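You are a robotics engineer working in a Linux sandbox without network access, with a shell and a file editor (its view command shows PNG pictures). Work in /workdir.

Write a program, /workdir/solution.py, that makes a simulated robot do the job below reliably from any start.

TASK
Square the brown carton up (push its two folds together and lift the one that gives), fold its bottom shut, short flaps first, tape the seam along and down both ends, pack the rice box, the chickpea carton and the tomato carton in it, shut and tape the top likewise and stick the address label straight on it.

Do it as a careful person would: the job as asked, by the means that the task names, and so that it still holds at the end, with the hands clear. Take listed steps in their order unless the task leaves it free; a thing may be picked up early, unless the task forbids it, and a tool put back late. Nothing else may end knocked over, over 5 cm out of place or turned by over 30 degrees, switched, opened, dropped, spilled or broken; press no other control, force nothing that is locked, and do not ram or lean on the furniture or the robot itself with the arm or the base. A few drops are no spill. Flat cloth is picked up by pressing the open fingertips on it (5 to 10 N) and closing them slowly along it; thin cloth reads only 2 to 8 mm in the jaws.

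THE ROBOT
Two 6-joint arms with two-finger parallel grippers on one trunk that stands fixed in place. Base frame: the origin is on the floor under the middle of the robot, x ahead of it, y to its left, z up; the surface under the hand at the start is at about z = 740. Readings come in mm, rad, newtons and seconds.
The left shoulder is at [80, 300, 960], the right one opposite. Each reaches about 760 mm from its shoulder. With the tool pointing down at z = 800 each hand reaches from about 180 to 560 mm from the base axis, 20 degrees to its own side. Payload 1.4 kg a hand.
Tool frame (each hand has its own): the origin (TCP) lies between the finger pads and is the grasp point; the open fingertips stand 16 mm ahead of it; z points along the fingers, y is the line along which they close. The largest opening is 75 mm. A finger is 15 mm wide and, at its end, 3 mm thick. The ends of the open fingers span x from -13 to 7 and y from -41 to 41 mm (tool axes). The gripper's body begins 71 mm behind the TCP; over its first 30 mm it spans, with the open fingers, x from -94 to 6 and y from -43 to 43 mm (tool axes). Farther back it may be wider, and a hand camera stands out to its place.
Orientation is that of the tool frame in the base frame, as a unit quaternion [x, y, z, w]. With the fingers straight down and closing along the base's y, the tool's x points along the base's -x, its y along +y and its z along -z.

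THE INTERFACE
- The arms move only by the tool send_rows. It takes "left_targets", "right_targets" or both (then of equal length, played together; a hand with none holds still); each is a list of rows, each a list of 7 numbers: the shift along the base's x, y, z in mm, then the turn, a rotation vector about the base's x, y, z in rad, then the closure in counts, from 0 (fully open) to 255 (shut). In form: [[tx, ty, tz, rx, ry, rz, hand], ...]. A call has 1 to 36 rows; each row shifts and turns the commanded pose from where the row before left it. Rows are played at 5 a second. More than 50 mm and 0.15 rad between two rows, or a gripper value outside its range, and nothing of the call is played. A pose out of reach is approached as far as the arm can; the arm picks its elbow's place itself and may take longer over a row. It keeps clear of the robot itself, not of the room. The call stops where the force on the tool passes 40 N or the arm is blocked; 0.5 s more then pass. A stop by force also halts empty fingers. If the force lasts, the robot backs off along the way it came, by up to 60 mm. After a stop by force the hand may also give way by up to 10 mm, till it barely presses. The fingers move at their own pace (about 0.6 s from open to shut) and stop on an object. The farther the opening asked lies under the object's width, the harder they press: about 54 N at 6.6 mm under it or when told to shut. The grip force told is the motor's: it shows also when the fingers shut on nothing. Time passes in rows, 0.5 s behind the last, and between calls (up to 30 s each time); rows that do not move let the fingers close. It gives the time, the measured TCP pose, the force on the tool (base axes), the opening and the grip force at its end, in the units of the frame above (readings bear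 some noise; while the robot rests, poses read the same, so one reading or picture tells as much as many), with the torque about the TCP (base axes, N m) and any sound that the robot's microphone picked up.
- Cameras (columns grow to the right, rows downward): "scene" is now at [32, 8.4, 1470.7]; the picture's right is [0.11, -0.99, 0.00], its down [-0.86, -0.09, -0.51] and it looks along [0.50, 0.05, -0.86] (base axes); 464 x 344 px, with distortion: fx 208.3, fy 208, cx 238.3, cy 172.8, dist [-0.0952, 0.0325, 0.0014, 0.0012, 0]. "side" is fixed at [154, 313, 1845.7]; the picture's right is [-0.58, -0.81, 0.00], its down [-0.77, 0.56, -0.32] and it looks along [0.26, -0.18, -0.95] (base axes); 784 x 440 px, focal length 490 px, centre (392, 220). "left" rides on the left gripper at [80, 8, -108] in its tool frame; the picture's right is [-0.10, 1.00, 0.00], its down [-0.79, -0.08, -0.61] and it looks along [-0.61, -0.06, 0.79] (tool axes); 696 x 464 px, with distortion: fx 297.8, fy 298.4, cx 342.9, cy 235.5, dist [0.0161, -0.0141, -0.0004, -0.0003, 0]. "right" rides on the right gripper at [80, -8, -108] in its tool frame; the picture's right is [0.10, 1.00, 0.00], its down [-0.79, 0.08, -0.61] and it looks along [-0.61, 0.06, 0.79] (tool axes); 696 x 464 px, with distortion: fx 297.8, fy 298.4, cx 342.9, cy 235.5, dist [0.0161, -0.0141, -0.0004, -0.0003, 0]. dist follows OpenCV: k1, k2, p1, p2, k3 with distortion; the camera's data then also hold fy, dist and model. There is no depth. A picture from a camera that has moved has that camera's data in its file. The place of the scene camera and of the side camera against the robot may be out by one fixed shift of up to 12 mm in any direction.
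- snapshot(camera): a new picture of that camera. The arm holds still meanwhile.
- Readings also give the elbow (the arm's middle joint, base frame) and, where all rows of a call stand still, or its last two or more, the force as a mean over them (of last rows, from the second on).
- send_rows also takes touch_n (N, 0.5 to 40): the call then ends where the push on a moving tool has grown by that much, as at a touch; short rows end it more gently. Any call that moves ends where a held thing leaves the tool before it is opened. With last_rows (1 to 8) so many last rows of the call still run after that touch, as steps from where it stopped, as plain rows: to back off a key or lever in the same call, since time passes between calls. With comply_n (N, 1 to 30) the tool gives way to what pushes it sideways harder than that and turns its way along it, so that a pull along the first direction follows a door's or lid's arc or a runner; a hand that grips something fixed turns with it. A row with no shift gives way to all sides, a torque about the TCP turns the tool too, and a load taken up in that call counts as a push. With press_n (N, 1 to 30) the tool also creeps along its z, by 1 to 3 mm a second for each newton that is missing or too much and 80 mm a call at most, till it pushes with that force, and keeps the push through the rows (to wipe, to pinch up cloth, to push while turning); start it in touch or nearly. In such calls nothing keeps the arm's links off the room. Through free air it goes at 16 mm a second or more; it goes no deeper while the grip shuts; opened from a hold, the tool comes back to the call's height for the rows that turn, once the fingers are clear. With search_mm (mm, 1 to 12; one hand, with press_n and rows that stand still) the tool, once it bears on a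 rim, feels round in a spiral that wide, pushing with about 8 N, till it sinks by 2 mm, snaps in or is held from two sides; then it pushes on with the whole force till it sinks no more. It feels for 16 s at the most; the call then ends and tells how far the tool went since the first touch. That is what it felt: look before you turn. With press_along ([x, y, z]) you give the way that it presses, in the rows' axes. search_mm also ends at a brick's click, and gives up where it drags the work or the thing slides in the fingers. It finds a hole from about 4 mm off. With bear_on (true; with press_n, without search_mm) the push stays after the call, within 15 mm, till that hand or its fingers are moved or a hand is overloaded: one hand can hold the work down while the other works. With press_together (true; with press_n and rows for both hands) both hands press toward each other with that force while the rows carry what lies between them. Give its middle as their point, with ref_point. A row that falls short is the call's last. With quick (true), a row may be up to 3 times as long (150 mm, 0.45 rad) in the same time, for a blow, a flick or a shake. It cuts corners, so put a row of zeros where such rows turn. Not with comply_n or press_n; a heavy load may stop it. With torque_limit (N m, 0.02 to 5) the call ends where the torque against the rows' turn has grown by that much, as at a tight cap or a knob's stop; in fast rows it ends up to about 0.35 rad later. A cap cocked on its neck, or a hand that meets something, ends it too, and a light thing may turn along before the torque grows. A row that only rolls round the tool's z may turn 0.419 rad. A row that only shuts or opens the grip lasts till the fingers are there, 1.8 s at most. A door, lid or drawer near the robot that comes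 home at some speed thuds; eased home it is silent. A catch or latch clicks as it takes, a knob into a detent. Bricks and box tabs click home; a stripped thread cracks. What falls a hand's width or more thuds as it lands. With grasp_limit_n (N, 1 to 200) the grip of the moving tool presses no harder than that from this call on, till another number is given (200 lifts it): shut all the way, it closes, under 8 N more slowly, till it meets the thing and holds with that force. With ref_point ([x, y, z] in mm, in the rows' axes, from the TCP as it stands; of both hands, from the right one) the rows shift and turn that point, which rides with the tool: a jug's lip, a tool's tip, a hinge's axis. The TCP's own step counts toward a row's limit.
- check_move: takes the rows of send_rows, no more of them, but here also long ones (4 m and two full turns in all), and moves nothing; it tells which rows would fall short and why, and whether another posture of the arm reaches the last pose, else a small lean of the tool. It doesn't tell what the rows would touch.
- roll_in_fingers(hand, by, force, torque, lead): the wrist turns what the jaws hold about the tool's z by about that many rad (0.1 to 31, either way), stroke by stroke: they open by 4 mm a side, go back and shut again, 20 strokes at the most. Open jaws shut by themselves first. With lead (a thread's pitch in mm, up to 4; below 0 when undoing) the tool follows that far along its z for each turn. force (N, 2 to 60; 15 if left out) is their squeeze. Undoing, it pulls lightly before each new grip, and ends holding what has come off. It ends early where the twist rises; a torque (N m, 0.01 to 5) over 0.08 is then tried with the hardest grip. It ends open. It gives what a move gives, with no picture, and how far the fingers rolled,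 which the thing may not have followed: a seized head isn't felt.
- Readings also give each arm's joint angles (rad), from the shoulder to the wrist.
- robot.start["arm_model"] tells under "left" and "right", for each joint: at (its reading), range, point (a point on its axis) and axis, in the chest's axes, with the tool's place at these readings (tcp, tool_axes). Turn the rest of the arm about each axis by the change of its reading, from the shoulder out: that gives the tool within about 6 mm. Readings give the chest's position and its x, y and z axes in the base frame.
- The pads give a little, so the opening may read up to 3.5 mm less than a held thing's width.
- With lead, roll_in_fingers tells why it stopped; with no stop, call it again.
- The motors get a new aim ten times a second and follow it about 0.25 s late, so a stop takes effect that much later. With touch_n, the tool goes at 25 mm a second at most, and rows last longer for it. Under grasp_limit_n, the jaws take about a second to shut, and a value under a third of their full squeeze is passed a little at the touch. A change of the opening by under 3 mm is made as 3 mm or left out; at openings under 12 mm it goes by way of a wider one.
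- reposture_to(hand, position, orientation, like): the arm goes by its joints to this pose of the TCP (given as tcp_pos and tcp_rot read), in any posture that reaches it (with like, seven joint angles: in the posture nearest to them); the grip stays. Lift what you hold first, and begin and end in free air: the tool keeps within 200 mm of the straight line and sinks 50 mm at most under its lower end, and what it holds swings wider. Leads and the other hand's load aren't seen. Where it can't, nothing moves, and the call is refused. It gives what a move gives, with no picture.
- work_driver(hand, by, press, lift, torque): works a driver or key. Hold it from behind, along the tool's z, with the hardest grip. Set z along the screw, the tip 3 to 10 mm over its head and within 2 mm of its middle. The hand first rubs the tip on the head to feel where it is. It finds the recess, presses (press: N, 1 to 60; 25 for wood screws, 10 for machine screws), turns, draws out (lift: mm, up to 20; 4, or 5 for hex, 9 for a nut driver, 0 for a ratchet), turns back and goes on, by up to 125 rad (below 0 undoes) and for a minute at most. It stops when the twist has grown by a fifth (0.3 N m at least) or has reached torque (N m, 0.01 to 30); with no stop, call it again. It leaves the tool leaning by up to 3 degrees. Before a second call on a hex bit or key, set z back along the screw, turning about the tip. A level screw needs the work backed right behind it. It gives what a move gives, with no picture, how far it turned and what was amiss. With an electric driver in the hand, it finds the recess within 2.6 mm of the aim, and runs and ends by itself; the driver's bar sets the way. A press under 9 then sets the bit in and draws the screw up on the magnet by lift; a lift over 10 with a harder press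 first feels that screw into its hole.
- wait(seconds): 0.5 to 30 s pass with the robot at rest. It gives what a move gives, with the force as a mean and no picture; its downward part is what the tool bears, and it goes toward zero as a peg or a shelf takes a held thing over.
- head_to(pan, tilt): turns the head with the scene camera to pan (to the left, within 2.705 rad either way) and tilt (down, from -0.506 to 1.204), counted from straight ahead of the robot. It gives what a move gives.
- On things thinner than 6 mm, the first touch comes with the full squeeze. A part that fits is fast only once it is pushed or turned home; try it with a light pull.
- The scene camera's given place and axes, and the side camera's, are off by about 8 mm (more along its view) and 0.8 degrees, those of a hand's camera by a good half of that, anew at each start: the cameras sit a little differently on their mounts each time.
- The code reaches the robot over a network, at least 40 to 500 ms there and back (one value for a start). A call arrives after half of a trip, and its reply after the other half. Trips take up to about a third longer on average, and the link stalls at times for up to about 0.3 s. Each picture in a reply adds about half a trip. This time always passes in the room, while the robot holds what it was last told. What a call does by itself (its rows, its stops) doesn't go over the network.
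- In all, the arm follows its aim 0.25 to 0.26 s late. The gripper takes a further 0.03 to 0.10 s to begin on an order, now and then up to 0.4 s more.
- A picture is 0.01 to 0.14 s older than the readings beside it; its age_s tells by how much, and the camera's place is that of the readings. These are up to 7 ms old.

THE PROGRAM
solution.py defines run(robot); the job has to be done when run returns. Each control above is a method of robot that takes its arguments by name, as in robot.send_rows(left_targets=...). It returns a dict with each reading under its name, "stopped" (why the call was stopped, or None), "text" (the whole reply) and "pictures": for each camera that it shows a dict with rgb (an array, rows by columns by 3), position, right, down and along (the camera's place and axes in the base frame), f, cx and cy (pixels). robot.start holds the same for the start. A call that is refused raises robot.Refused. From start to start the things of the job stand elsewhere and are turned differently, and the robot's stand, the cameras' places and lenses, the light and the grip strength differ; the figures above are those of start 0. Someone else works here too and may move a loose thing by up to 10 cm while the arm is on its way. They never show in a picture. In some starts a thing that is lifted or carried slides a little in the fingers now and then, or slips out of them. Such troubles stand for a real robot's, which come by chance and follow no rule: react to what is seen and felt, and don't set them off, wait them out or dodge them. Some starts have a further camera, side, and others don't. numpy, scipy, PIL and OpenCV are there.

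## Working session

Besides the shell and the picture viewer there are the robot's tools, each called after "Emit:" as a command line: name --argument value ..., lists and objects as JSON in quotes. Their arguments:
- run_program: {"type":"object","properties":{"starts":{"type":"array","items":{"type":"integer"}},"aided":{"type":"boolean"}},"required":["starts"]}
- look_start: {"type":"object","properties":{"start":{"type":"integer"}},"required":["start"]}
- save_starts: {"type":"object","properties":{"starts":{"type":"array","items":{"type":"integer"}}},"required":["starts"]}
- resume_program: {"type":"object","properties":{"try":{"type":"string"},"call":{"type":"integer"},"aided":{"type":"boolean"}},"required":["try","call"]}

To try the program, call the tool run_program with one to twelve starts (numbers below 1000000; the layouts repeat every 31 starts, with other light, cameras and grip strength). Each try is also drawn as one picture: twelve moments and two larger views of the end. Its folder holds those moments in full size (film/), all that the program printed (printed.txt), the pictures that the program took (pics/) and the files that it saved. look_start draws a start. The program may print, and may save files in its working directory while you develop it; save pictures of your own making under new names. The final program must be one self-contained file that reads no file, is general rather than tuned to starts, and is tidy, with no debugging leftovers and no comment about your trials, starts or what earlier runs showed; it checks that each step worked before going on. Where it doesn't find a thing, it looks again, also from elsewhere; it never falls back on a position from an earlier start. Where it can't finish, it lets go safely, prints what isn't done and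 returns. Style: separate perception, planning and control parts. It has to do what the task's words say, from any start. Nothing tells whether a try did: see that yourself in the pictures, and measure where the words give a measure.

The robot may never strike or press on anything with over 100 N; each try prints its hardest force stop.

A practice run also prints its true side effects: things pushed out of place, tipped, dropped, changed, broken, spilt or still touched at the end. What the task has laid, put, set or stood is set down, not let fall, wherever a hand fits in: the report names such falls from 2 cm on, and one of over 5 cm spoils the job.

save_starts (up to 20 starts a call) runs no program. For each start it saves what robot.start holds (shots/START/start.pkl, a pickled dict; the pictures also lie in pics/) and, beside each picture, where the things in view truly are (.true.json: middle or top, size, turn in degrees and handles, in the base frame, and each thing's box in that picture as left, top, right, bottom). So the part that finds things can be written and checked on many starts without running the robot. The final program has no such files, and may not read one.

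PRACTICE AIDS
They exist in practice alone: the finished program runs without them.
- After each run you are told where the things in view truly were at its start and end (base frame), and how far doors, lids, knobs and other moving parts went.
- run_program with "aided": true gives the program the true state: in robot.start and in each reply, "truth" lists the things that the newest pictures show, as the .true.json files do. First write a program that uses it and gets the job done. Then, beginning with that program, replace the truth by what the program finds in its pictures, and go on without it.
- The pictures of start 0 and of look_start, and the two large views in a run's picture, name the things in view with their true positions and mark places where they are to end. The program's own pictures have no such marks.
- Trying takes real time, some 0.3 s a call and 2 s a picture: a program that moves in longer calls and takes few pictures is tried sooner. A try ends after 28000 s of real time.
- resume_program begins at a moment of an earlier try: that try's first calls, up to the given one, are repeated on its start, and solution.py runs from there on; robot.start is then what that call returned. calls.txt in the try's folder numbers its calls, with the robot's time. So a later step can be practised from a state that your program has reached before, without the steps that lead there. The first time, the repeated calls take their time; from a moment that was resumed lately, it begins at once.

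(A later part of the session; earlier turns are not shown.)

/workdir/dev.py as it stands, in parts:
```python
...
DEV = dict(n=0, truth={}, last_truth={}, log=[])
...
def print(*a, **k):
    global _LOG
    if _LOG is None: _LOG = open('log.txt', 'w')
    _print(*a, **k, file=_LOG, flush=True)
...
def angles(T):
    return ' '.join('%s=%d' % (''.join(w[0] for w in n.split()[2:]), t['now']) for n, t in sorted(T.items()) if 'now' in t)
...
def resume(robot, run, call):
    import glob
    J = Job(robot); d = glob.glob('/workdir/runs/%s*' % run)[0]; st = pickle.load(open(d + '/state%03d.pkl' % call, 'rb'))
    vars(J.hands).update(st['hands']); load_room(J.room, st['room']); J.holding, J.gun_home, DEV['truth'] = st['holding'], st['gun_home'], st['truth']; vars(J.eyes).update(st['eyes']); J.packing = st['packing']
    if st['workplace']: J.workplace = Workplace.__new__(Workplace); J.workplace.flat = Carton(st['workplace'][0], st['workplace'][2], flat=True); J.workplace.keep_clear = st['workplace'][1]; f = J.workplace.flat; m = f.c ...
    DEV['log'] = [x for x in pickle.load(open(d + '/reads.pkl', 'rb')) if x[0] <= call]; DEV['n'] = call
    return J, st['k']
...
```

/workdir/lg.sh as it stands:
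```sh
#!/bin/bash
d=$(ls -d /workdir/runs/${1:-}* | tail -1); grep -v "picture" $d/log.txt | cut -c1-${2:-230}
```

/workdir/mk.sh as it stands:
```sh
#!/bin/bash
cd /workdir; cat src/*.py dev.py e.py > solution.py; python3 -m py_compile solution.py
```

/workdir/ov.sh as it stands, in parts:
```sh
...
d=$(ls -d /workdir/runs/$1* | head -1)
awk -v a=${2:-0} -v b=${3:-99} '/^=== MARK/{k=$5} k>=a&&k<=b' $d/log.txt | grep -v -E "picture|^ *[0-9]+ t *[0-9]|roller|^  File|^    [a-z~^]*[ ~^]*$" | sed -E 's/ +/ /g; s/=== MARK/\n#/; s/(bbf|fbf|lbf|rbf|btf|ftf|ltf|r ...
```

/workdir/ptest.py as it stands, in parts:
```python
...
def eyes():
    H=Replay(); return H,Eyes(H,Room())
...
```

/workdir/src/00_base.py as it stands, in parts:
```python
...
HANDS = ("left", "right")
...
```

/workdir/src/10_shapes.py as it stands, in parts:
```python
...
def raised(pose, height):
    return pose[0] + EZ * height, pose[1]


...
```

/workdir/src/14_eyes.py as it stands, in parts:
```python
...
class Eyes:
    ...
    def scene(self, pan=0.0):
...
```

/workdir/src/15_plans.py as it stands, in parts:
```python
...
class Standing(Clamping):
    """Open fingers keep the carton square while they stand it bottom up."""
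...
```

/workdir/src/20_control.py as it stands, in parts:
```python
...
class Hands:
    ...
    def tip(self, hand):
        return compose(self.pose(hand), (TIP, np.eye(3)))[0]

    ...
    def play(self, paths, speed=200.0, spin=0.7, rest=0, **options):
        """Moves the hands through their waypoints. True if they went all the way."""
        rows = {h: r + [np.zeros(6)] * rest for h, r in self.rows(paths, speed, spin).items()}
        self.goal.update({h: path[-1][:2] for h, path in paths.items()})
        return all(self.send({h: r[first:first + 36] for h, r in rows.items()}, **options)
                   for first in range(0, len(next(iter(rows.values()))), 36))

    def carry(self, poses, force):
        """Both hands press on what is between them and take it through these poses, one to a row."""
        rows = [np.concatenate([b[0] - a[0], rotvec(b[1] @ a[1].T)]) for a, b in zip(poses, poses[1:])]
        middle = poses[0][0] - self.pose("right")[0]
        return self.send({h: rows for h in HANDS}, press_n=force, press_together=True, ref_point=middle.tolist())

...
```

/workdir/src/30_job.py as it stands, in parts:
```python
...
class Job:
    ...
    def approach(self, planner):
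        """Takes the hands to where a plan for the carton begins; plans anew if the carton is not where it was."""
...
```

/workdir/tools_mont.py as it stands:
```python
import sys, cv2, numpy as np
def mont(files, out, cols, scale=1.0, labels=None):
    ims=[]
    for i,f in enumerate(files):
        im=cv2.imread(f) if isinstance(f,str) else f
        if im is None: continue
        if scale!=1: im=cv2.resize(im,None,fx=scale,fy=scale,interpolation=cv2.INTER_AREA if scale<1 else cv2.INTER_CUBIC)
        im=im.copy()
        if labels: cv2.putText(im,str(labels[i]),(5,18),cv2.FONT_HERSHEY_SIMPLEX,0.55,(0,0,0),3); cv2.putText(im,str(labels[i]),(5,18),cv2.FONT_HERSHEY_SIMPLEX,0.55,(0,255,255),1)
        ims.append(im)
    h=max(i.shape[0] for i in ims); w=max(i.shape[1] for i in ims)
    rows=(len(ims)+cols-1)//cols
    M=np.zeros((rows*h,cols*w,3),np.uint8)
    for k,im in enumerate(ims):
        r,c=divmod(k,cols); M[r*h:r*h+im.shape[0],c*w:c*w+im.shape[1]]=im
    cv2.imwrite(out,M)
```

```bash
cd /workdir && awk '/^=== MARK/{k=$5} k==5' runs/063_start144/log.txt | cut -c1-260; cat show.py | head -30; ls runs/063_start144/ | head -80 | tr '\n' ' '
```

```text
=== MARK 108 step 5 fold the long bottom flaps t 231
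    plan Folding 0.6
109 t236.9 | l [309 -63 1004] e[-0.9 -0.8 1.8] r[0 0 0] F[-1 1 -1] o0.0 
110 t241.2 | r [563 -86 1037] e[0.1 -1.4 0.8] r[0 -1 0] F[2 0 0] o0.0 
111 picture scene
   moved=False tip 90 [442.5  -2.7] 89.0   (953 0.29 0.92) (953 0.29 0.92) ERR [3.4 1. ] -1.4 miss 2 bbf=-1 btf=0 bw=92 fbf=-1 ftf=0 lbf=101 lw=87 rbf=101 rtf=0 rw=87
112 t243.8 | l [339 -63 928] e[7. -3.7 10.7] r[-1 -2 0] F[-2 1 2] o0.0 | r [563 -86 992] e[2.4 2. 5.3] r[0 -1 0] F[3 -1 3] o0.0 
113 t247.4 | l [339 -63 928] e[2.8 -0.2 4. ] r[0 -1 0] F[-3 1 3] o0.0 | r [460 -89 922] e[15.6 4.8 23.8] r[3 -6 1] F[1 -2 11] o0.0 
114 t248.9 | r [452 -98 902] e[22.5 13.5 40.8] r[6 -9 2] F[2 -3 18] o0.0 
115 t250.1 | r [452 -98 911] e[21.7 12.9 33.8] r[5 -8 2] F[4 1 13] o0.0 
116 picture scene
   peek [-2.  17.8] -9.7 tilt 90 bbf=90 btf=1 bw=89 fbf=10 ftf=3 lbf=94 lw=90 rbf=94 rtf=0 rw=90
117 t252.2 | l [327 -63 1004] e[1.  0.1 -1.6] r[0 0 0] F[0 0 0] o0.0 
118 t255.8 | l [401 -55 924] e[5.2 -3.8 9.9] r[-1 -2 0] F[-2 1 7] o0.0 | r [452 -98 911] e[11.2 7.2 15.7] r[3 -4 1] F[2 1 6] o0.0 
119 picture scene
   peek [-15.   78.6] -11.6 tilt 90 bbf=72 btf=7 bw=87 fbf=11 ftf=-6 lbf=94 lw=92 rbf=108 rtf=0 rw=92
120 t258.0 | l [410 -64 1013] e[0.8 0.7 -0.9] r[0 0 0] F[-1 0 -2] o0.0 | r [464 -84 1008] e[0.8 0.8 -1.9] r[0 1 0] F[0 1 -1] o0.0 
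121 t264.2 | l [230 520 990] e[0.4 0.2 0.9] r[0 0 0] F[-1 -1 -1] o0.0 
122 t268.8 | r [230 -520 990] e[-0.8 -0.2 1.2] r[0 0 0] F[0 0 0] o0.0 
123 picture scene
   C=0 tip 90 [546.8 -23.4] 72.3  (50.0, 50.0) (3693 0.84 0.81) (3064 0.58 0.63)  
import sys,glob,os,re
from tools_mont import *
# usage: show.py run cols scale pattern...
run=sys.argv[1]
d=sorted(glob.glob('/workdir/runs/*'),key=lambda s:s)[-1] if run=='last' else glob.glob('/workdir/runs/%s*'%run)[0]
cols=int(sys.argv[2]); sc=float(sys.argv[3]); fs=[]
for p in sys.argv[4:]:
    if p.isdigit(): fs+=sorted(glob.glob(d+'/p%03d_*.jpg'%int(p)))
    elif re.fullmatch(r'\d+-\d+',p):
        a,b=map(int,p.split('-')); fs+=[f for f in sorted(glob.glob(d+'/p*_*.jpg')) if a<=int(os.path.basename(f)[1:4])<=b]
    else: fs+=sorted(glob.glob(d+'/'+p))
mont(fs,'/workdir/v/a.png',cols,sc,[os.path.basename(f)[:-4] for f in fs]); print(d,len(fs))
calls.txt film film.png log.txt p001_left.jpg p001_left.pkl p002_right.jpg p002_right.pkl p006_scene.jpg p006_scene.pkl p008_left.jpg p008_left.pkl p010_left.jpg p010_left.pkl p017_scene.jpg p017_scene.pkl p019_left.jpg p019_left.pkl p021_left.jpg p021_left.pkl p031_scene.jpg p031_scene.pkl p033_left.jpg p033_left.pkl p035_left.jpg p035_left.pkl p045_scene.jpg p045_scene.pkl p047_right.jpg p047_right.pkl p049_right.jpg p049_right.pkl p059_scene.jpg p059_scene.pkl p060_scene.jpg p060_scene.pkl p063_scene.jpg p063_scene.pkl p070_scene.jpg p070_scene.pkl p073_scene.jpg p073_scene.pkl p093_scene.jpg p093_scene.pkl p096_scene.jpg p096_scene.pkl p100_scene.jpg p100_scene.pkl p105_scene.jpg p105_scene.pkl p108_scene.jpg p108_scene.pkl p111_scene.jpg p111_scene.pkl p116_scene.jpg p116_scene.pkl p119_scene.jpg p119_scene.pkl p123_scene.jpg p123_scene.pkl p126_scene.jpg p126_scene.pkl p130_scene.jpg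 p130_scene.pkl p133_scene.jpg p133_scene.pkl p134_scene.jpg p134_scene.pkl p136_right.jpg p136_right.pkl p138_right.jpg p138_right.pkl p145_scene.jpg p145_scene.pkl p154_scene.jpg p154_scene.pkl p155_scene.jpg p155_scene.pkl p156_scene.jpg p156_scene.pkl 
```

```bash
cd /workdir && python3 - <<'E'
import cv2,numpy as np,glob
rows=[]
for run,ns in (('063_start144',(108,111,116,119)),('063_start148',(97,100,105,108)),('063_start129',(97,100,105,108))):
    ims=[]
    for n in ns:
        im=cv2.imread('runs/%s/p%03d_scene.jpg'%(run,n))
        im=cv2.resize(im[70:230,150:350],None,fx=2.3,fy=2.3,interpolation=cv2.INTER_CUBIC); cv2.putText(im,run[-3:]+' %d'%n,(5,20),0,.6,(0,255,0),2); ims.append(im)
    rows.append(np.hstack(ims))
cv2.imwrite('v/a.png',np.vstack(rows))
E
```

```text
(no output)
```

View /workdir/v/a.png

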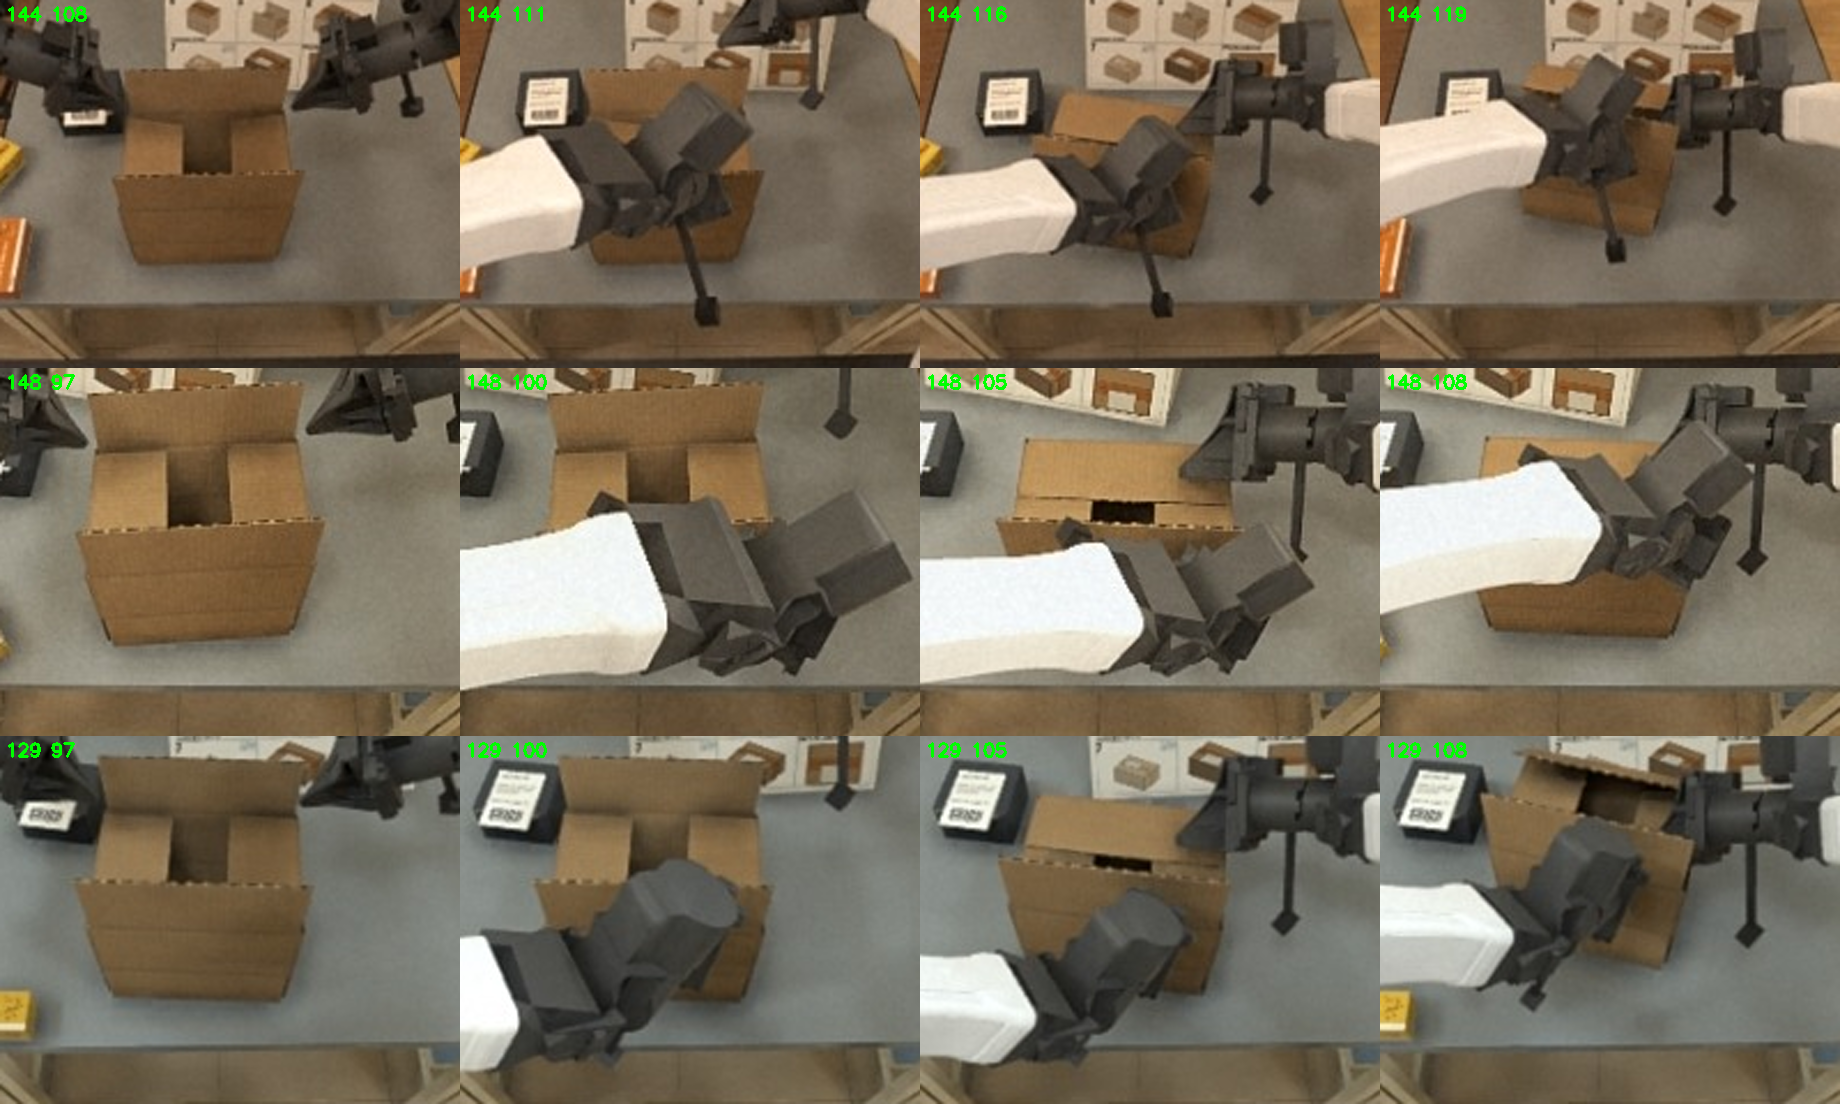

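```bash
cd /workdir && awk '/^=== MARK/{k=$5} k==3' runs/063_start133/log.txt | cut -c1-250 | head -12;  awk '/^=== MARK/{k=$5} k==3' runs/063_start148/log.txt | cut -c1-250 | head -12; awk '/^=== MARK/{k=$5} k==3' runs/063_start126/log.txt | cut -c1-250 | head -12; python3 - <<'E'
import cv2,numpy as np,glob
rows=[]
for run,ns in (('063_start133',(68,71,75,78)),('063_start148',(82,85,89,94))):
    ims=[]
    for n in ns:
        im=cv2.imread('runs/%s/p%03d_scene.jpg'%(run,n))
        im=cv2.resize(im[60:240,120:380],None,fx=1.8,fy=1.8,interpolation=cv2.INTER_CUBIC); cv2.putText(im,run[-3:]+' %d'%n,(5,20),0,.6,(0,255,0),2); ims.append(im)
    rows.append(np.hstack(ims))
cv2.imwrite('v/a.png',np.vstack(rows))
E
```

```text
=== MARK 68 step 3 stand it bottom up t 121
    plan Standing 0.47
 69 t126.0 | l [482 194 830] e[-0.8 0.6 3.3] r[0 0 0] F[-1 0 3] o60.3 
 70 t129.6 | r [466 -192 830] e[0.9 -1.2 0. ] r[0 0 0] F[0 0 0] o59.7 
 71 picture scene
   moved=False tip 0 [477.8  14.5] 87.0 skew 11  (5614 0.81 0.84) (5614 0.81 0.85) ERR [ 2.9 19.5] -2.5 miss 28 bbf=0 btf=0 bw=106 ftf=0 lbf=0 ltf=0 lw=73 rbf=0 rtf=0 rw=73
 72 t131.7 | l [481 164 830] e[1.4 2.6 4.4] r[-1 -2 0] F[0 6 6] o60.0 | r [468 -131 830] e[-0.5 0.8 1.3] r[0 0 0] F[0 -2 1] o59.7 
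 73 t138.5 | l [434 127 871] e[0. 0. 0.] r[0 0 0] F[0 1 0] o60.3 | r [439 -126 875] e[0. 0. 0.] r[0 0 0] F[1 -1 0] o59.7 
 74 t140.6 | l [436 177 878] e[0.7 -1.  1.7] r[0 0 0] F[-2 0 1] o60.3 | r [436 -177 878] e[-0.3 2. -1.4] r[-1 0 1] F[0 1 0] o59.7 
 75 picture scene
   C=None tip 0 [505.    6.5] 93.5 skew 2  (4070 0.55 0.23) (4295 0.65 0.35) ERR [62.7  2.8] -33.9 miss 185 bbf=0 bw=121 fbf=0 ftf=1 lbf=0 ltf=0 lw=58 rbf=0 rtf=0 rw=58
 76 t145.0 | l [230 520 990] e[0.4 -0.7 -1.1] r[0 0 1] F[1 1 1] o60.3 
=== MARK 82 step 3 stand it bottom up t 150
    plan Standing 0.46
 83 t155.7 | l [464 198 830] e[0.3 1. 0.5] r[0 0 0] F[0 0 -1] o59.5 
 84 t158.8 | r [470 -196 830] e[-0.1 0.3 -1.1] r[0 0 0] F[-2 1 1] o60.0 
 85 picture scene
   moved=False tip 0 [469.8  20.5] 90.9 skew 15  (7443 0.74 0.72) (7545 0.73 0.98) ERR [ 3.1 30.2] 1.5 miss 28 bbf=0 btf=0 bw=106 fbf=0 lbf=0 ltf=0 lw=73 rbf=0 rtf=0 rw=73
 86 t161.0 | l [465 168 830] e[-0.1 -0.5 -0.4] r[0 0 0] F[1 1 0] o59.5 | r [469 -127 830] e[-0.9 -0.1 0.7] r[0 0 0] F[-1 -1 0] o60.0 
 87 t167.8 | l [438 133 883] e[0. 0. 0.] r[0 0 0] F[-4 11 4] o60.0 | r [444 -134 885] e[0. 0. 0.] r[0 0 0] F[0 -12  2] o59.8 
 88 t170.1 | l [436 177 878] e[-2.4 -4.5 -7.4] r[2 0 -1] F[0 0 0] o59.5 | r [436 -177 878] e[-6.2 6.2 -9.6] r[-3 0 2] F[-1 0 0] o60.0 
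 89 picture scene
   C=0 tip 90 [431.9   2.4] 93.8   (9008 0.81 0.70) (8671 0.82 0.32) ERR [4.8 9. ] 1.2 miss 7 bbf=0 btf=1 bw=96 ftf=0 lbf=0 ltf=0 lw=83 rbf=0 rtf=0 rw=83
=== MARK 68 step 3 stand it bottom up t 140
    plan Standing 0.46
 69 t146.3 | l [483 197 830] e[-2.5 0.6 -1. ] r[0 0 0] F[0 2 1] o59.8 
 70 t150.0 | r [465 -189 830] e[2. -1.1 1.6] r[0 0 0] F[0 0 0] o59.8 
 71 picture scene
   moved=False tip 0 [478.   18.6] 87.2 skew 11  (5075 0.79 0.94) (5075 0.79 0.94) ERR [ 3.4 17.1] -0.5 miss 22 bbf=0 btf=0 bw=105 fbf=0 ftf=0 lbf=0 ltf=0 lw=74 rbf=0 rw=74
 72 t153.0 | l [482 167 830] e[0.9 1.5 1.9] r[-1 0 0] F[1 4 2] o59.8 | r [468 -127 830] e[-1.7 0.6 0.1] r[0 0 0] F[0 -3 3] o59.8 
 73 t160.0 | l [439 142 872] e[0. 0. 0.] r[0 0 0] F[-1 11 -1] o59.8 | r [439 -140 876] e[0. 0. 0.] r[0 0 0] F[0 -10  0] o59.8 
 74 t162.0 | l [436 177 878] e[0.3 -6.1 1.4] r[0 1 0] F[-1 -1 0] o59.8 | r [436 -177 878] e[-1.  5.5 -1.5] r[0 0 0] F[0 1 1] o59.8 
 75 picture scene
   C=0 tip 90 [442.5   0.6] 89.2   (5819 0.84 0.89) (5520 0.82 0.32) ERR [4.1 0.6] -0.1 miss 2 bbf=0 btf=0 bw=92 fbf=0 ftf=0 lbf=0 ltf=0 lw=87 rbf=0 rw=87
```

View /workdir/v/a.png

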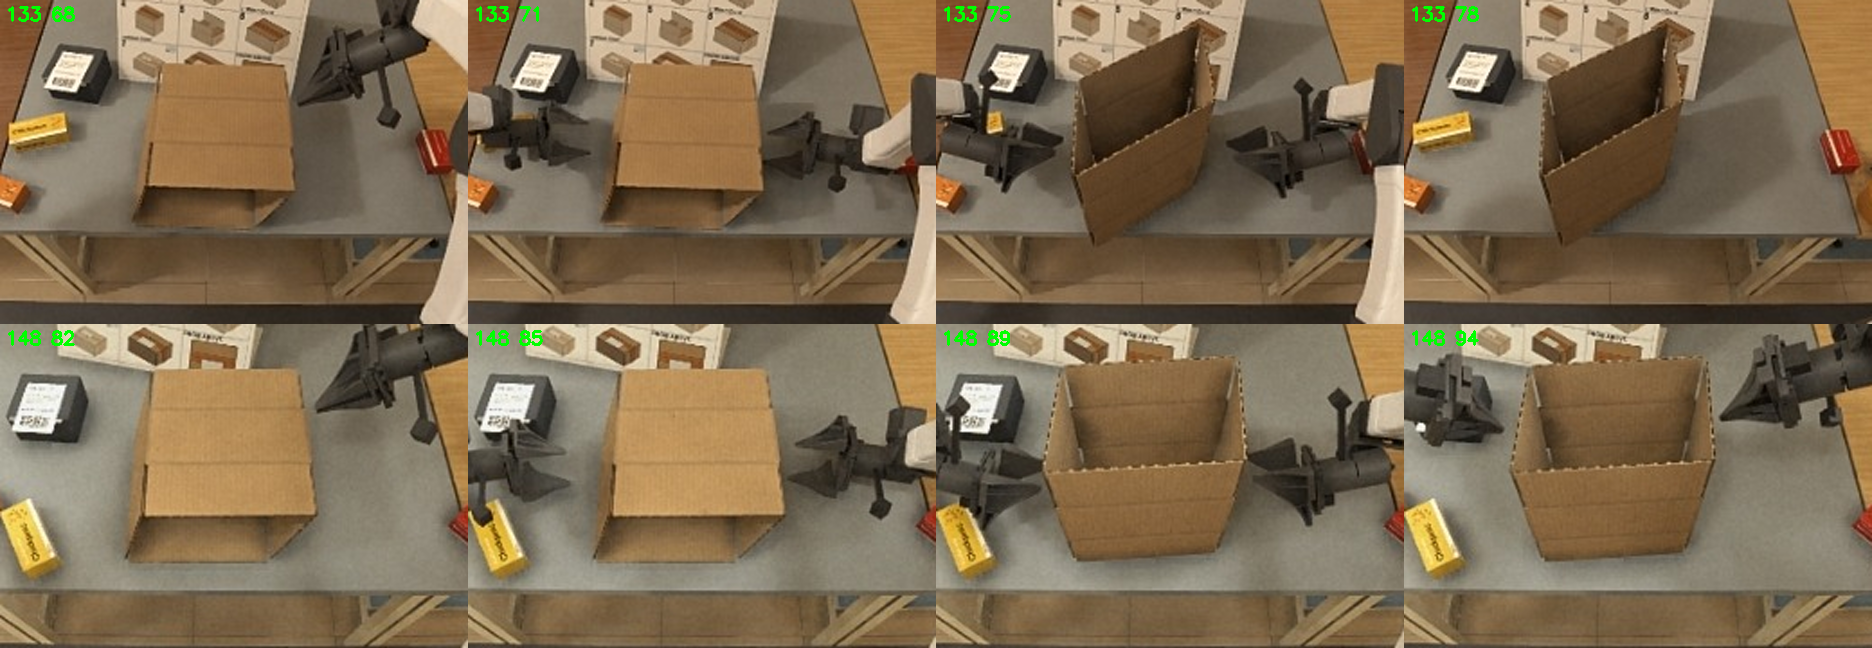

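```bash
cd /workdir && cat > e.py <<'E'
def exp(robot):
    J, k = resume(robot, '063_start133', 68); H, room = J.hands, J.room
    plan = J.approach(lambda: Standing(room, J.workplace.standing))
    start, end = plan.ends
    def look():
        J.eyes.scene(); T = DEV['last_truth']
        print('   ', {n[13:]: (np.array(t['centre']).astype(int).tolist(), t.get('now')) for n, t in T.items() if n.startswith('brown carton') and 'flap' not in n and 'inside' not in n}, angles(T))
        print('    tips', [H.tip(h) for h in HANDS])
    H.play(plan.paths, speed=60); look()
    way = [start] * 8 + [raised(start, 7)] + plan.way + [raised(end, k) for k in (4, 0, -2, -4)]
    for a, b in ((0, 8), (7, 11), (10, 16), (15, 22), (21, 28), (27, 32)):
        H.carry(way[a:b], plan.force); look()
E
./mk.sh; grep -E "^ *[0-9]+ " runs/015*/log.txt | sed -n 1,200p | tail -22 | cut -c1-200
```

```text
 41 t 59.4 | r [463 78 881] e[4.7 7.2 12.5] r[2 -2 1] F[0 1 3] o0.0 
 42 picture side
 43 t 61.5 | r [470 98 860] e[3.8 9.5 22.9] r[4 -2 1] F[-1 -4 12] o0.0 
 44 picture side
 45 picture scene
 46 t 63.9 | r [466 83 888] e[3.1 4.8 4.7] r[1 -1 1] F[1 2 1] o0.0 
 47 picture side
 48 t 66.0 | r [457 61 905] e[3.1 3. 5. ] r[1 -1 0] F[1 2 3] o0.0 
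 49 picture side
 50 t 68.0 | r [447 35 916] e[3.6 2.4 4.5] r[1 -1 0] F[1 0 3] o0.0 
 51 picture side
 52 t 70.1 | r [437  8 923] e[3.9 1.8 5.3] r[0 -1 0] F[2 1 2] o0.0 
 53 picture side
 54 t 72.1 | r [432 -6 938] e[2.2 -1.2 -1.9] r[-1 0 0] F[2 0 0] o0.0 
 55 picture side
 56 t 74.2 | r [424 -25 938] e[3. -0.4 -2.1] r[-1 0 0] F[-1 0 -1] o0.0 
 57 picture side
 58 t 76.2 | r [417 -43 938] e[2.9 -0.5 -2.3] r[-1 0 0] F[1 0 -1] o0.0 
 59 picture side
 60 t 78.2 | r [410 -62 938] e[3.2 -0.8 -2.7] r[-1 0 0] F[1 0 0] o0.0 
 61 picture side
 62 picture scene
```

Emit:
resume_program --try "063_start133" --call 68 --aided true

```text
start 133: the program ran to its end; ended at 143 s after 17 calls; force stops 0; side effects: kit carton right is still touched; kit carton left is still touched; picture: runs/064_start133/film.png
truly, at the start (base frame, mm): brown carton middle [501.0, 55.0, 742.0], turned -85.0 degrees; rice box middle [412.0, 443.0, 760.0], turned -109.0 degrees; brown carton inside top [456.0, 51.0, 828.0], turned -85.0 degrees; chickpea carton middle [510.0, 291.0, 761.0], turned -141.0 degrees; tomato carton middle [519.0, -503.0, 759.0], turned -177.0 degrees; address label middle [689.0, 317.0, 815.0], turned -101.0 degrees; brown carton back bottom flap middle [423.0, -123.0, 752.0], turned to 0.0 degrees (shut 90.0, open 0.0); brown carton front bottom flap middle [407.0, 46.0, 742.0], turned to 0.0 degrees (shut 90.0, open 0.0); brown carton left bottom flap middle [408.0, 82.0, 749.0], turned to 0.0 degrees (shut 90.0, open 0.0); brown carton back wall middle [516.0, -115.0, 752.0], turned to 178.0 degrees (shut 90.0, open 0.0); brown carton left wall middle [498.0, 90.0, 749.0], turned to 2.0 degrees (shut 90.0, open 0.0); brown carton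 back top flap middle [609.0, -106.0, 752.0], turned to 0.0 degrees (shut 90.0, open 0.0); brown carton front top flap middle [594.0, 63.0, 742.0], turned to 0.0 degrees (shut 90.0, open 0.0); brown carton left top flap middle [587.0, 98.0, 749.0], turned to 0.0 degrees (shut 90.0, open 0.0); red tape gun middle [583.0, -340.0, 769.0], turned 12.0 degrees
truly, at the end (base frame, mm): brown carton middle [425.0, 98.0, 787.0], turned -105.0 degrees; rice box middle [412.0, 443.0, 760.0], turned -109.0 degrees; brown carton inside top [391.0, 141.0, 867.0], turned -105.0 degrees; chickpea carton middle [557.0, 373.0, 761.0], turned -74.0 degrees; tomato carton middle [519.0, -503.0, 759.0], turned -177.0 degrees; address label middle [689.0, 317.0, 815.0], turned -101.0 degrees; brown carton right top flap middle [465.0, -98.0, 886.0], turned to -0.0 degrees (shut 90.0, open 0.0); brown carton right wall middle [378.0, -74.0, 886.0], turned to 16.5 degrees (shut 90.0, open 0.0); brown carton back top flap middle [481.0, -53.0, 897.0], turned to 0.0 degrees (shut 90.0, open 0.0); brown carton left wall middle [437.0, 143.0, 798.0], turned to 16.5 degrees (shut 90.0, open 0.0); brown carton back wall middle [391.0, -29.0, 897.0], turned to 163.5 degrees (shut 90.0, open 0.0); brown carton left top flap middle [524.0, 119.0, 798.0], turned to 0.3 degrees (shut 90.0, open 0.0); brown carton front top flap middle [516.0, 73.0, 787.0], turned to 0.6 degrees (shut 90.0, open 0.0); brown carton left bottom flap middle [350.0, 166.0, 798.0], turned to 0.0 degrees (shut 90.0, open 0.0); brown carton front bottom flap middle [334.0, 122.0, 787.0], turned to 0.7 degrees (shut 90.0, open 0.0); brown carton right bottom flap middle [292.0, -50.0, 886.0], turned to -0.0 degrees (shut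 90.0, open 0.0)
truly, parts that move: brown carton back bottom flap turns from 90 (shut) to 0 (open) degrees: 0 at the start, 0 to 0.1 on the way, 0.1 at the end; brown carton front bottom flap turns from 90 (shut) to 0 (open) degrees: 0 at the start, 0 to 0.7 on the way, 0.7 at the end; brown carton left bottom flap turns from 90 (shut) to 0 (open) degrees: 0 at the start, 0 to 0 on the way, 0 at the end; brown carton back wall turns from 90 (shut) to 0 (open) degrees: 178 at the start, 45 to 178 on the way, 163.5 at the end; brown carton left wall turns from 90 (shut) to 0 (open) degrees: 2 at the start, 2 to 135 on the way, 16.5 at the end; brown carton back top flap turns from 90 (shut) to 0 (open) degrees: 0 at the start, 0 to 0 on the way, 0 at the end; brown carton front top flap turns from 90 (shut) to 0 (open) degrees: 0 at the start, 0 to 1.1 on the way, 0.6 at the end; brown carton left top flap turns from 90 (shut) to 0 (open) degrees: 0 at the start, 0 to 0.3 on the way, 0.3 at the end
```

```bash
cd /workdir && ./lg.sh 064 330 | sed -E 's/(bbf|fbf|lbf|rbf|btf|ftf|ltf|rtf)=-?[0-2]\b ?//g; s/array//g'; python3 - <<'E'
import cv2,numpy as np,glob
fs=sorted(glob.glob('runs/064*/p*_scene.jpg'))[1:7]
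ims=[]
for f in fs:
    im=cv2.imread(f)
    im=cv2.resize(im[80:250,140:360],None,fx=2.6,fy=2.6,interpolation=cv2.INTER_CUBIC); cv2.putText(im,f[-14:-10],(5,20),0,.6,(0,255,0),2); ims.append(im)
cv2.imwrite('v/a.png',np.vstack([np.hstack(ims[:3]),np.hstack(ims[3:6])]))
E
```

```text
    plan Standing 0.47
 69 t125.8 | l [482 194 830] e[-0.7 0.8 3.7] r[0 0 0] F[-4 1 4] o60.3 
 70 t129.7 | r [466 -192 830] e[0.1 -0.8 -0.5] r[0 0 -1] F[-1 0 1] o59.7 
   moved=False tip 0 [477.7  15.2] 87.1 skew 11  (5616 0.81 0.84) (5618 0.81 0.85) ERR [ 2.8 15.7] -1.3 miss 24 bw=106 lw=73 
 72 t131.9 | l [481 164 830] e[1.7 2.6 4.2] r[-1 -2 -1] F[-2 7 8] o59.7 | r [468 -131 830] e[-0.2 0.  1.8] r[0 0 0] F[0 -2 1] o59.7 
    {'': ([475, 31, 742], None), 'left wall': ([478, 139, 828], 80.9), 'back wall': ([475, 4, 913], 99.1)} bw=99 lw=80 
    tips [([484. , 150.4, 833. ]), ([ 471.1, -114.8,  830.4])]
 74 t134.0 | l [481 161 835] e[0. 0. 0.] r[0 0 0] F[-2 11 6] o60.0 | r [468 -124 833] e[0. 0. 0.] r[0 0 0] F[0 -7 2] o59.7 
    {'': ([476, 19, 742], None), 'left wall': ([478, 140, 829], 89.3), 'back wall': ([476, 17, 915], 90.7)} bw=90 lw=89 
    tips [([482.8, 145.4, 833.6]), ([ 471.5, -108.6,  831.5])]
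 76 t135.3 | l [483 159 850] e[0. 0. 0.] r[0 0 0] F[2 8 -1] o60.3 | r [468 -126 855] e[0. 0. 0.] r[0 0 0] F[0 -8 -2] o59.7 
    {'': ([467, 17, 760], None), 'right wall': ([473, -106, 850], 87.5), 'left wall': ([480, 138, 842], 87.5), 'back wall': ([485, 15, 932], 92.5)} bw=92 lw=87 rw=87
    tips [([484.8, 143.3, 847.5]), ([ 470.9, -109.9,  853.4])]
 78 t137.0 | l [467 154 893] e[0. 0. 0.] r[0 0 0] F[-1 11 -1] o60.3 | r [460 -130 900] e[0. 0. 0.] r[0 0 0] F[-1 -10  0] o59.7 
    {'': ([419, 14, 821], None), 'right wall': ([464, -111, 897], 87.3), 'left wall': ([464, 133, 893], 87.3), 'back wall': ([508, 9, 969], 92.7)} bw=92 lw=87 rw=87
    tips [([468.3, 138.6, 889.6]), ([ 462.1, -114.7,  897.7])]
 80 t139.0 | l [449 138 916] e[0. 0. 0.] r[0 0 0] F[-1 0 0] o60.3 | r [446 -126 915] e[0. 0. 0.] r[0 0 0] F[0 -1 -1] o59.7 
    {'': ([450, 41, 777], None), 'left wall': ([448, 135, 826], 57.2), 'back wall': ([452, -4, 944], 122.8)} bw=122 lw=57 
    tips [([448.7, 122.2, 912.5]), ([ 446.7, -110. ,  911.7])]
 82 t141.0 | l [434 115 896] e[0. 0. 0.] r[0 0 0] F[0 0 2] o60.3 | r [433 -115 890] e[0. 0. 0.] r[0 0 0] F[-1 -1 -1] o59.7 
    {'': ([421, 95, 783], None), 'left wall': ([438, 151, 808], 28.4), 'back wall': ([390, -12, 914], 151.6)} bw=151 lw=28 
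    tips [([432.6,  99.6, 893.5]), ([431.3, -99. , 887.3])]
 84 t142.5 | l [433 102 876] e[0. 0. 0.] r[0 0 0] F[0 1 0] o60.3 | r [433 -101 870] e[0. 0. 0.] r[0 0 0] F[0 -2 -2] o59.7 
    {'': ([425, 98, 787], None), 'left wall': ([437, 143, 798], 16.5), 'back wall': ([391, -29, 897], 163.5)} bw=163 lw=16 
    tips [([431.5,  86.6, 874.3]), ([431.5, -85.5, 867.3])]
```

View /workdir/v/a.png

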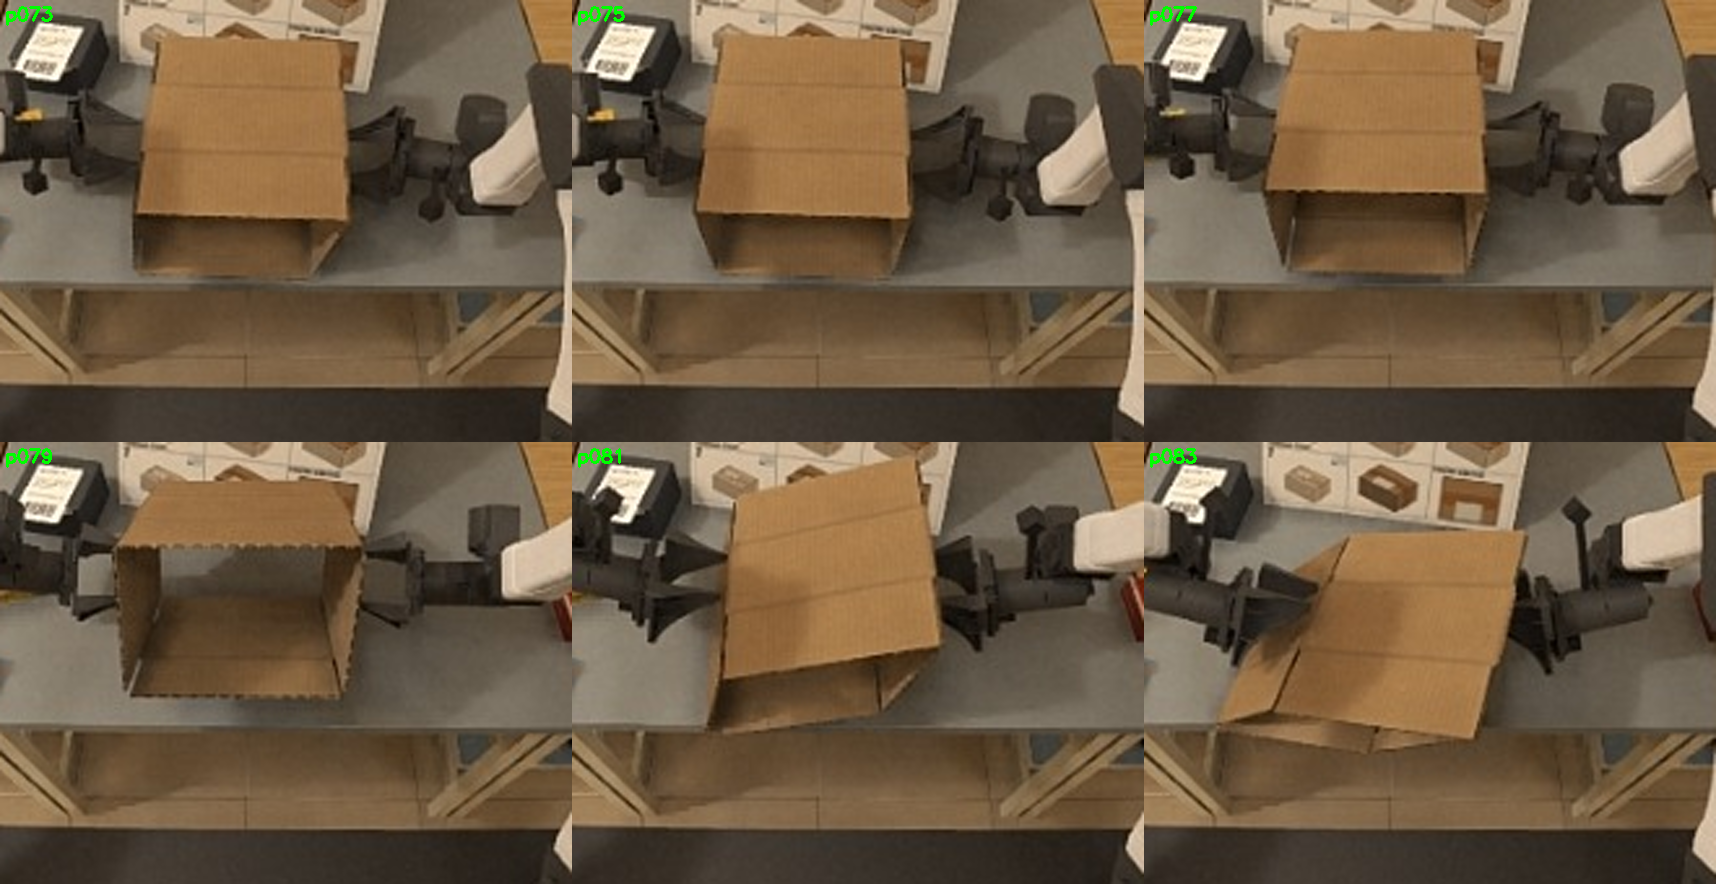

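```bash
cd /workdir && python3 - <<'E'
s=open('e.py').read()
s=s.replace("((0, 8), (7, 11), (10, 16), (15, 22), (21, 28), (27, 32))","((0, 8), (7, 13), (12, 16), (15, 19), (18, 22), (21, 25), (24, 28), (27, 32))").replace("plan.force); look()","18); look()")
open('e.py','w').write(s)
E
./mk.sh
```

```text
(no output)
```

Emit:
resume_program --try "063_start133" --call 68 --aided true

```text
start 133: the program ran to its end; ended at 143 s after 21 calls; force stops 0; side effects: kit carton right is still touched; kit carton left is still touched; picture: runs/065_start133/film.png
truly, at the start (base frame, mm): brown carton middle [501.0, 55.0, 742.0], turned -85.0 degrees; rice box middle [412.0, 443.0, 760.0], turned -109.0 degrees; brown carton inside top [456.0, 51.0, 828.0], turned -85.0 degrees; chickpea carton middle [510.0, 291.0, 761.0], turned -141.0 degrees; tomato carton middle [519.0, -503.0, 759.0], turned -177.0 degrees; address label middle [689.0, 317.0, 815.0], turned -101.0 degrees; brown carton back bottom flap middle [423.0, -123.0, 752.0], turned to 0.0 degrees (shut 90.0, open 0.0); brown carton front bottom flap middle [407.0, 46.0, 742.0], turned to 0.0 degrees (shut 90.0, open 0.0); brown carton left bottom flap middle [408.0, 82.0, 749.0], turned to 0.0 degrees (shut 90.0, open 0.0); brown carton back wall middle [516.0, -115.0, 752.0], turned to 178.0 degrees (shut 90.0, open 0.0); brown carton left wall middle [498.0, 90.0, 749.0], turned to 2.0 degrees (shut 90.0, open 0.0); brown carton back top flap middle [609.0, -106.0, 752.0], turned to 0.0 degrees (shut 90.0, open 0.0); brown carton front top flap middle [594.0, 63.0, 742.0], turned to 0.0 degrees (shut 90.0, open 0.0); brown carton left top flap middle [587.0, 98.0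, 749.0], turned to 0.0 degrees (shut 90.0, open 0.0); red tape gun middle [583.0, -340.0, 769.0], turned 12.0 degrees
truly, at the end (base frame, mm): rice box middle [412.0, 443.0, 760.0], turned -109.0 degrees; brown carton inside top [386.0, 150.0, 876.0], turned -105.0 degrees; chickpea carton middle [557.0, 373.0, 761.0], turned -74.0 degrees; tomato carton middle [519.0, -503.0, 759.0], turned -177.0 degrees; address label middle [689.0, 317.0, 815.0], turned -101.0 degrees; brown carton right top flap middle [461.0, -92.0, 910.0], turned to 0.2 degrees (shut 90.0, open 0.0); brown carton back top flap middle [475.0, -55.0, 906.0], turned to 0.0 degrees (shut 90.0, open 0.0); brown carton right wall middle [374.0, -69.0, 910.0], turned to 8.2 degrees (shut 90.0, open 0.0); brown carton back wall middle [384.0, -31.0, 906.0], turned to 171.8 degrees (shut 90.0, open 0.0); brown carton front top flap middle [509.0, 74.0, 800.0], turned to 0.1 degrees (shut 90.0, open 0.0); brown carton left wall middle [428.0, 136.0, 796.0], turned to 8.2 degrees (shut 90.0, open 0.0); brown carton left top flap middle [515.0, 113.0, 796.0], turned to 0.5 degrees (shut 90.0, open 0.0); brown carton front bottom flap middle [328.0, 122.0, 800.0], turned to 0.1 degrees (shut 90.0, open 0.0); brown carton left bottom flap middle [341.0, 159.0, 796.0], turned to 0.0 degrees (shut 90.0, open 0.0); brown carton right bottom flap middle [287.0, -46.0, 910.0], turned to -0.0 degrees (shut 90.0, open 0.0); brown carton back bottom flap middle [294.0, -7.0, 906.0], turned to 0.0 degrees (shut 90.0, open 0.0)
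truly, parts that move: brown carton back bottom flap turns from 90 (shut) to 0 (open) degrees: 0 at the start, 0 to 0 on the way, 0 at the end; brown carton front bottom flap turns from 90 (shut) to 0 (open) degrees: 0 at the start, 0 to 0.1 on the way, 0.1 at the end; brown carton left bottom flap turns from 90 (shut) to 0 (open) degrees: 0 at the start, 0 to 0 on the way, 0 at the end; brown carton back wall turns from 90 (shut) to 0 (open) degrees: 178 at the start, 90.5 to 178 on the way, 171.8 at the end; brown carton left wall turns from 90 (shut) to 0 (open) degrees: 2 at the start, 2 to 89.5 on the way, 8.2 at the end; brown carton back top flap turns from 90 (shut) to 0 (open) degrees: 0 at the start, 0 to 0 on the way, 0 at the end; brown carton front top flap turns from 90 (shut) to 0 (open) degrees: 0 at the start, 0 to 4.9 on the way, 0.1 at the end; brown carton left top flap turns from 90 (shut) to 0 (open) degrees: 0 at the start, 0 to 0.7 on the way, 0.5 at the end
```

```bash
cd /workdir && ./lg.sh 065 330 | sed -E 's/(bbf|fbf|lbf|rbf|btf|ftf|ltf|rtf)=-?[0-2]\b ?//g; s/array//g; s/e\[0. 0. 0.\] r\[0 0 0\]//g' | tail -24
```

```text
 74 t133.8 | l [482 159 835]  F[-3 19 7] o60.0 | r [468 -122 832]  F[-2 -17  1] o59.7 
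    {'': ([477, 18, 742], None), 'right wall': ([474, -104, 829], 89.5), 'left wall': ([480, 139, 829], 89.5), 'back wall': ([477, 17, 916], 90.5)} bw=90 lw=89 rw=89
    tips [([483.3, 143. , 833.5]), ([ 470.9, -106.6,  830.6])]
 76 t135.5 | l [482 154 865]  F[3 18 -2] o60.0 | r [463 -124 878]  F[-2 -18  1] o59.7 
    {'': ([451, 15, 784], None), 'right wall': ([469, -106, 876], 86.8), 'left wall': ([480, 136, 860], 86.8), 'back wall': ([497, 15, 951], 93.2)} bw=93 lw=86 rw=86
    tips [([484.1, 138.5, 862.4]), ([ 465.2, -108.6,  876.5])]
 78 t136.9 | l [472 151 888]  F[1 19 -2] o60.3 | r [458 -127 905]  F[-1 -19  2] o59.7 
    {'': ([428, 10, 813], None), 'right wall': ([464, -109, 904], 85.6), 'left wall': ([473, 133, 875], 85.6), 'back wall': ([509, 13, 966], 94.5)} bw=94 ftf=4 lw=85 rw=85
    tips [([473.3, 135.7, 884.7]), ([ 460.1, -111.2,  903. ])]
 80 t138.2 | l [458 138 909]  F[0 0 0] o60.3 | r [454 -122 916]  F[-2 0 0] o59.7 
    {'': ([441, 39, 783], None), 'right wall': ([454, -98, 906], 54.8), 'left wall': ([436, 131, 827], 54.8), 'back wall': ([448, -6, 950], 125.2)} bw=125 lw=54 rw=54
    tips [([458.7, 122.1, 906.2]), ([ 455.3, -105.9,  913.2])]
 82 t139.4 | l [452 122 913]  F[2 1 0] o60.3 | r [448 -110 917]  F[0 -2 -1] o59.7 
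    {'': ([439, 62, 790], None), 'right wall': ([447, -88, 915], 38.5), 'left wall': ([435, 135, 820], 38.5), 'back wall': ([443, -15, 944], 141.5)} bw=141 lw=38 rw=38
    tips [([451.6, 106. , 910.2]), ([448.7, -94.4, 914. ])]
 84 t140.8 | l [443 105 910]  F[0 1 0] o60.3 | r [444 -98 907]  F[0 -2 -2] o59.7 
    {'': ([422, 85, 794], None), 'right wall': ([394, -72, 913], 28.1), 'back wall': ([406, -13, 933], 151.9), 'left wall': ([435, 144, 814], 28.1)} bw=151 lw=28 rw=28
    tips [([441.8,  88.8, 907.2]), ([443.1, -82.7, 904.1])]
 86 t142.1 | l [436 85 893]  F[1 -1 1] o60.3 | r [436 -85 888]  F[-1 0 0] o59.7 
    {'': ([417, 95, 799], None), 'right wall': ([375, -69, 914], 12.8), 'back wall': ([386, -26, 916], 167.2), 'left wall': ([428, 138, 801], 12.8)} bw=167 lw=12 rw=12
    tips [([434. ,  69.2, 891.1]), ([434.8, -69.6, 885.3])]
 88 t143.1 | l [435 80 884]  F[-1 1 3] o60.3 | r [436 -84 885]  F[0 -1 0] o59.7 right OUT: row 1 (row 1: joint 6 at its end; short by 7.0 mm and 0.0 rad)
    {'': ([418, 98, 800], None), 'right wall': ([374, -69, 910], 8.2), 'back wall': ([384, -31, 906], 171.8), 'left wall': ([428, 136, 796], 8.2)} bw=171 lw=8 rw=8
    tips [([433.4,  64.3, 881.8]), ([434.8, -68.8, 882.5])]
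```

```bash
cd /workdir && cat > e.py <<'E'
def exp(robot):
    J, k = resume(robot, '063_start133', 68); H, room = J.hands, J.room
    plan = J.approach(lambda: Standing(room, J.workplace.standing))
    start, end = plan.ends
    def look():
        J.eyes.scene(); T = DEV['last_truth']
        print('   ', {n[13:]: (np.array(t['centre']).astype(int).tolist(), t.get('now')) for n, t in T.items() if n.startswith('brown carton') and 'flap' not in n and 'inside' not in n}, [H.tip(h) for h in HANDS])
    H.play(plan.paths, speed=60)
    way = [start] * 8 + [raised(start, z) for z in np.linspace(4, 96, 24)]
    for a, b in ((0, 8), (7, 13), (12, 16), (15, 19), (18, 22), (21, 25), (24, 28), (27, 32)):
        H.carry(way[a:b], 10); look()
E
./mk.sh
```

```text
(no output)
```

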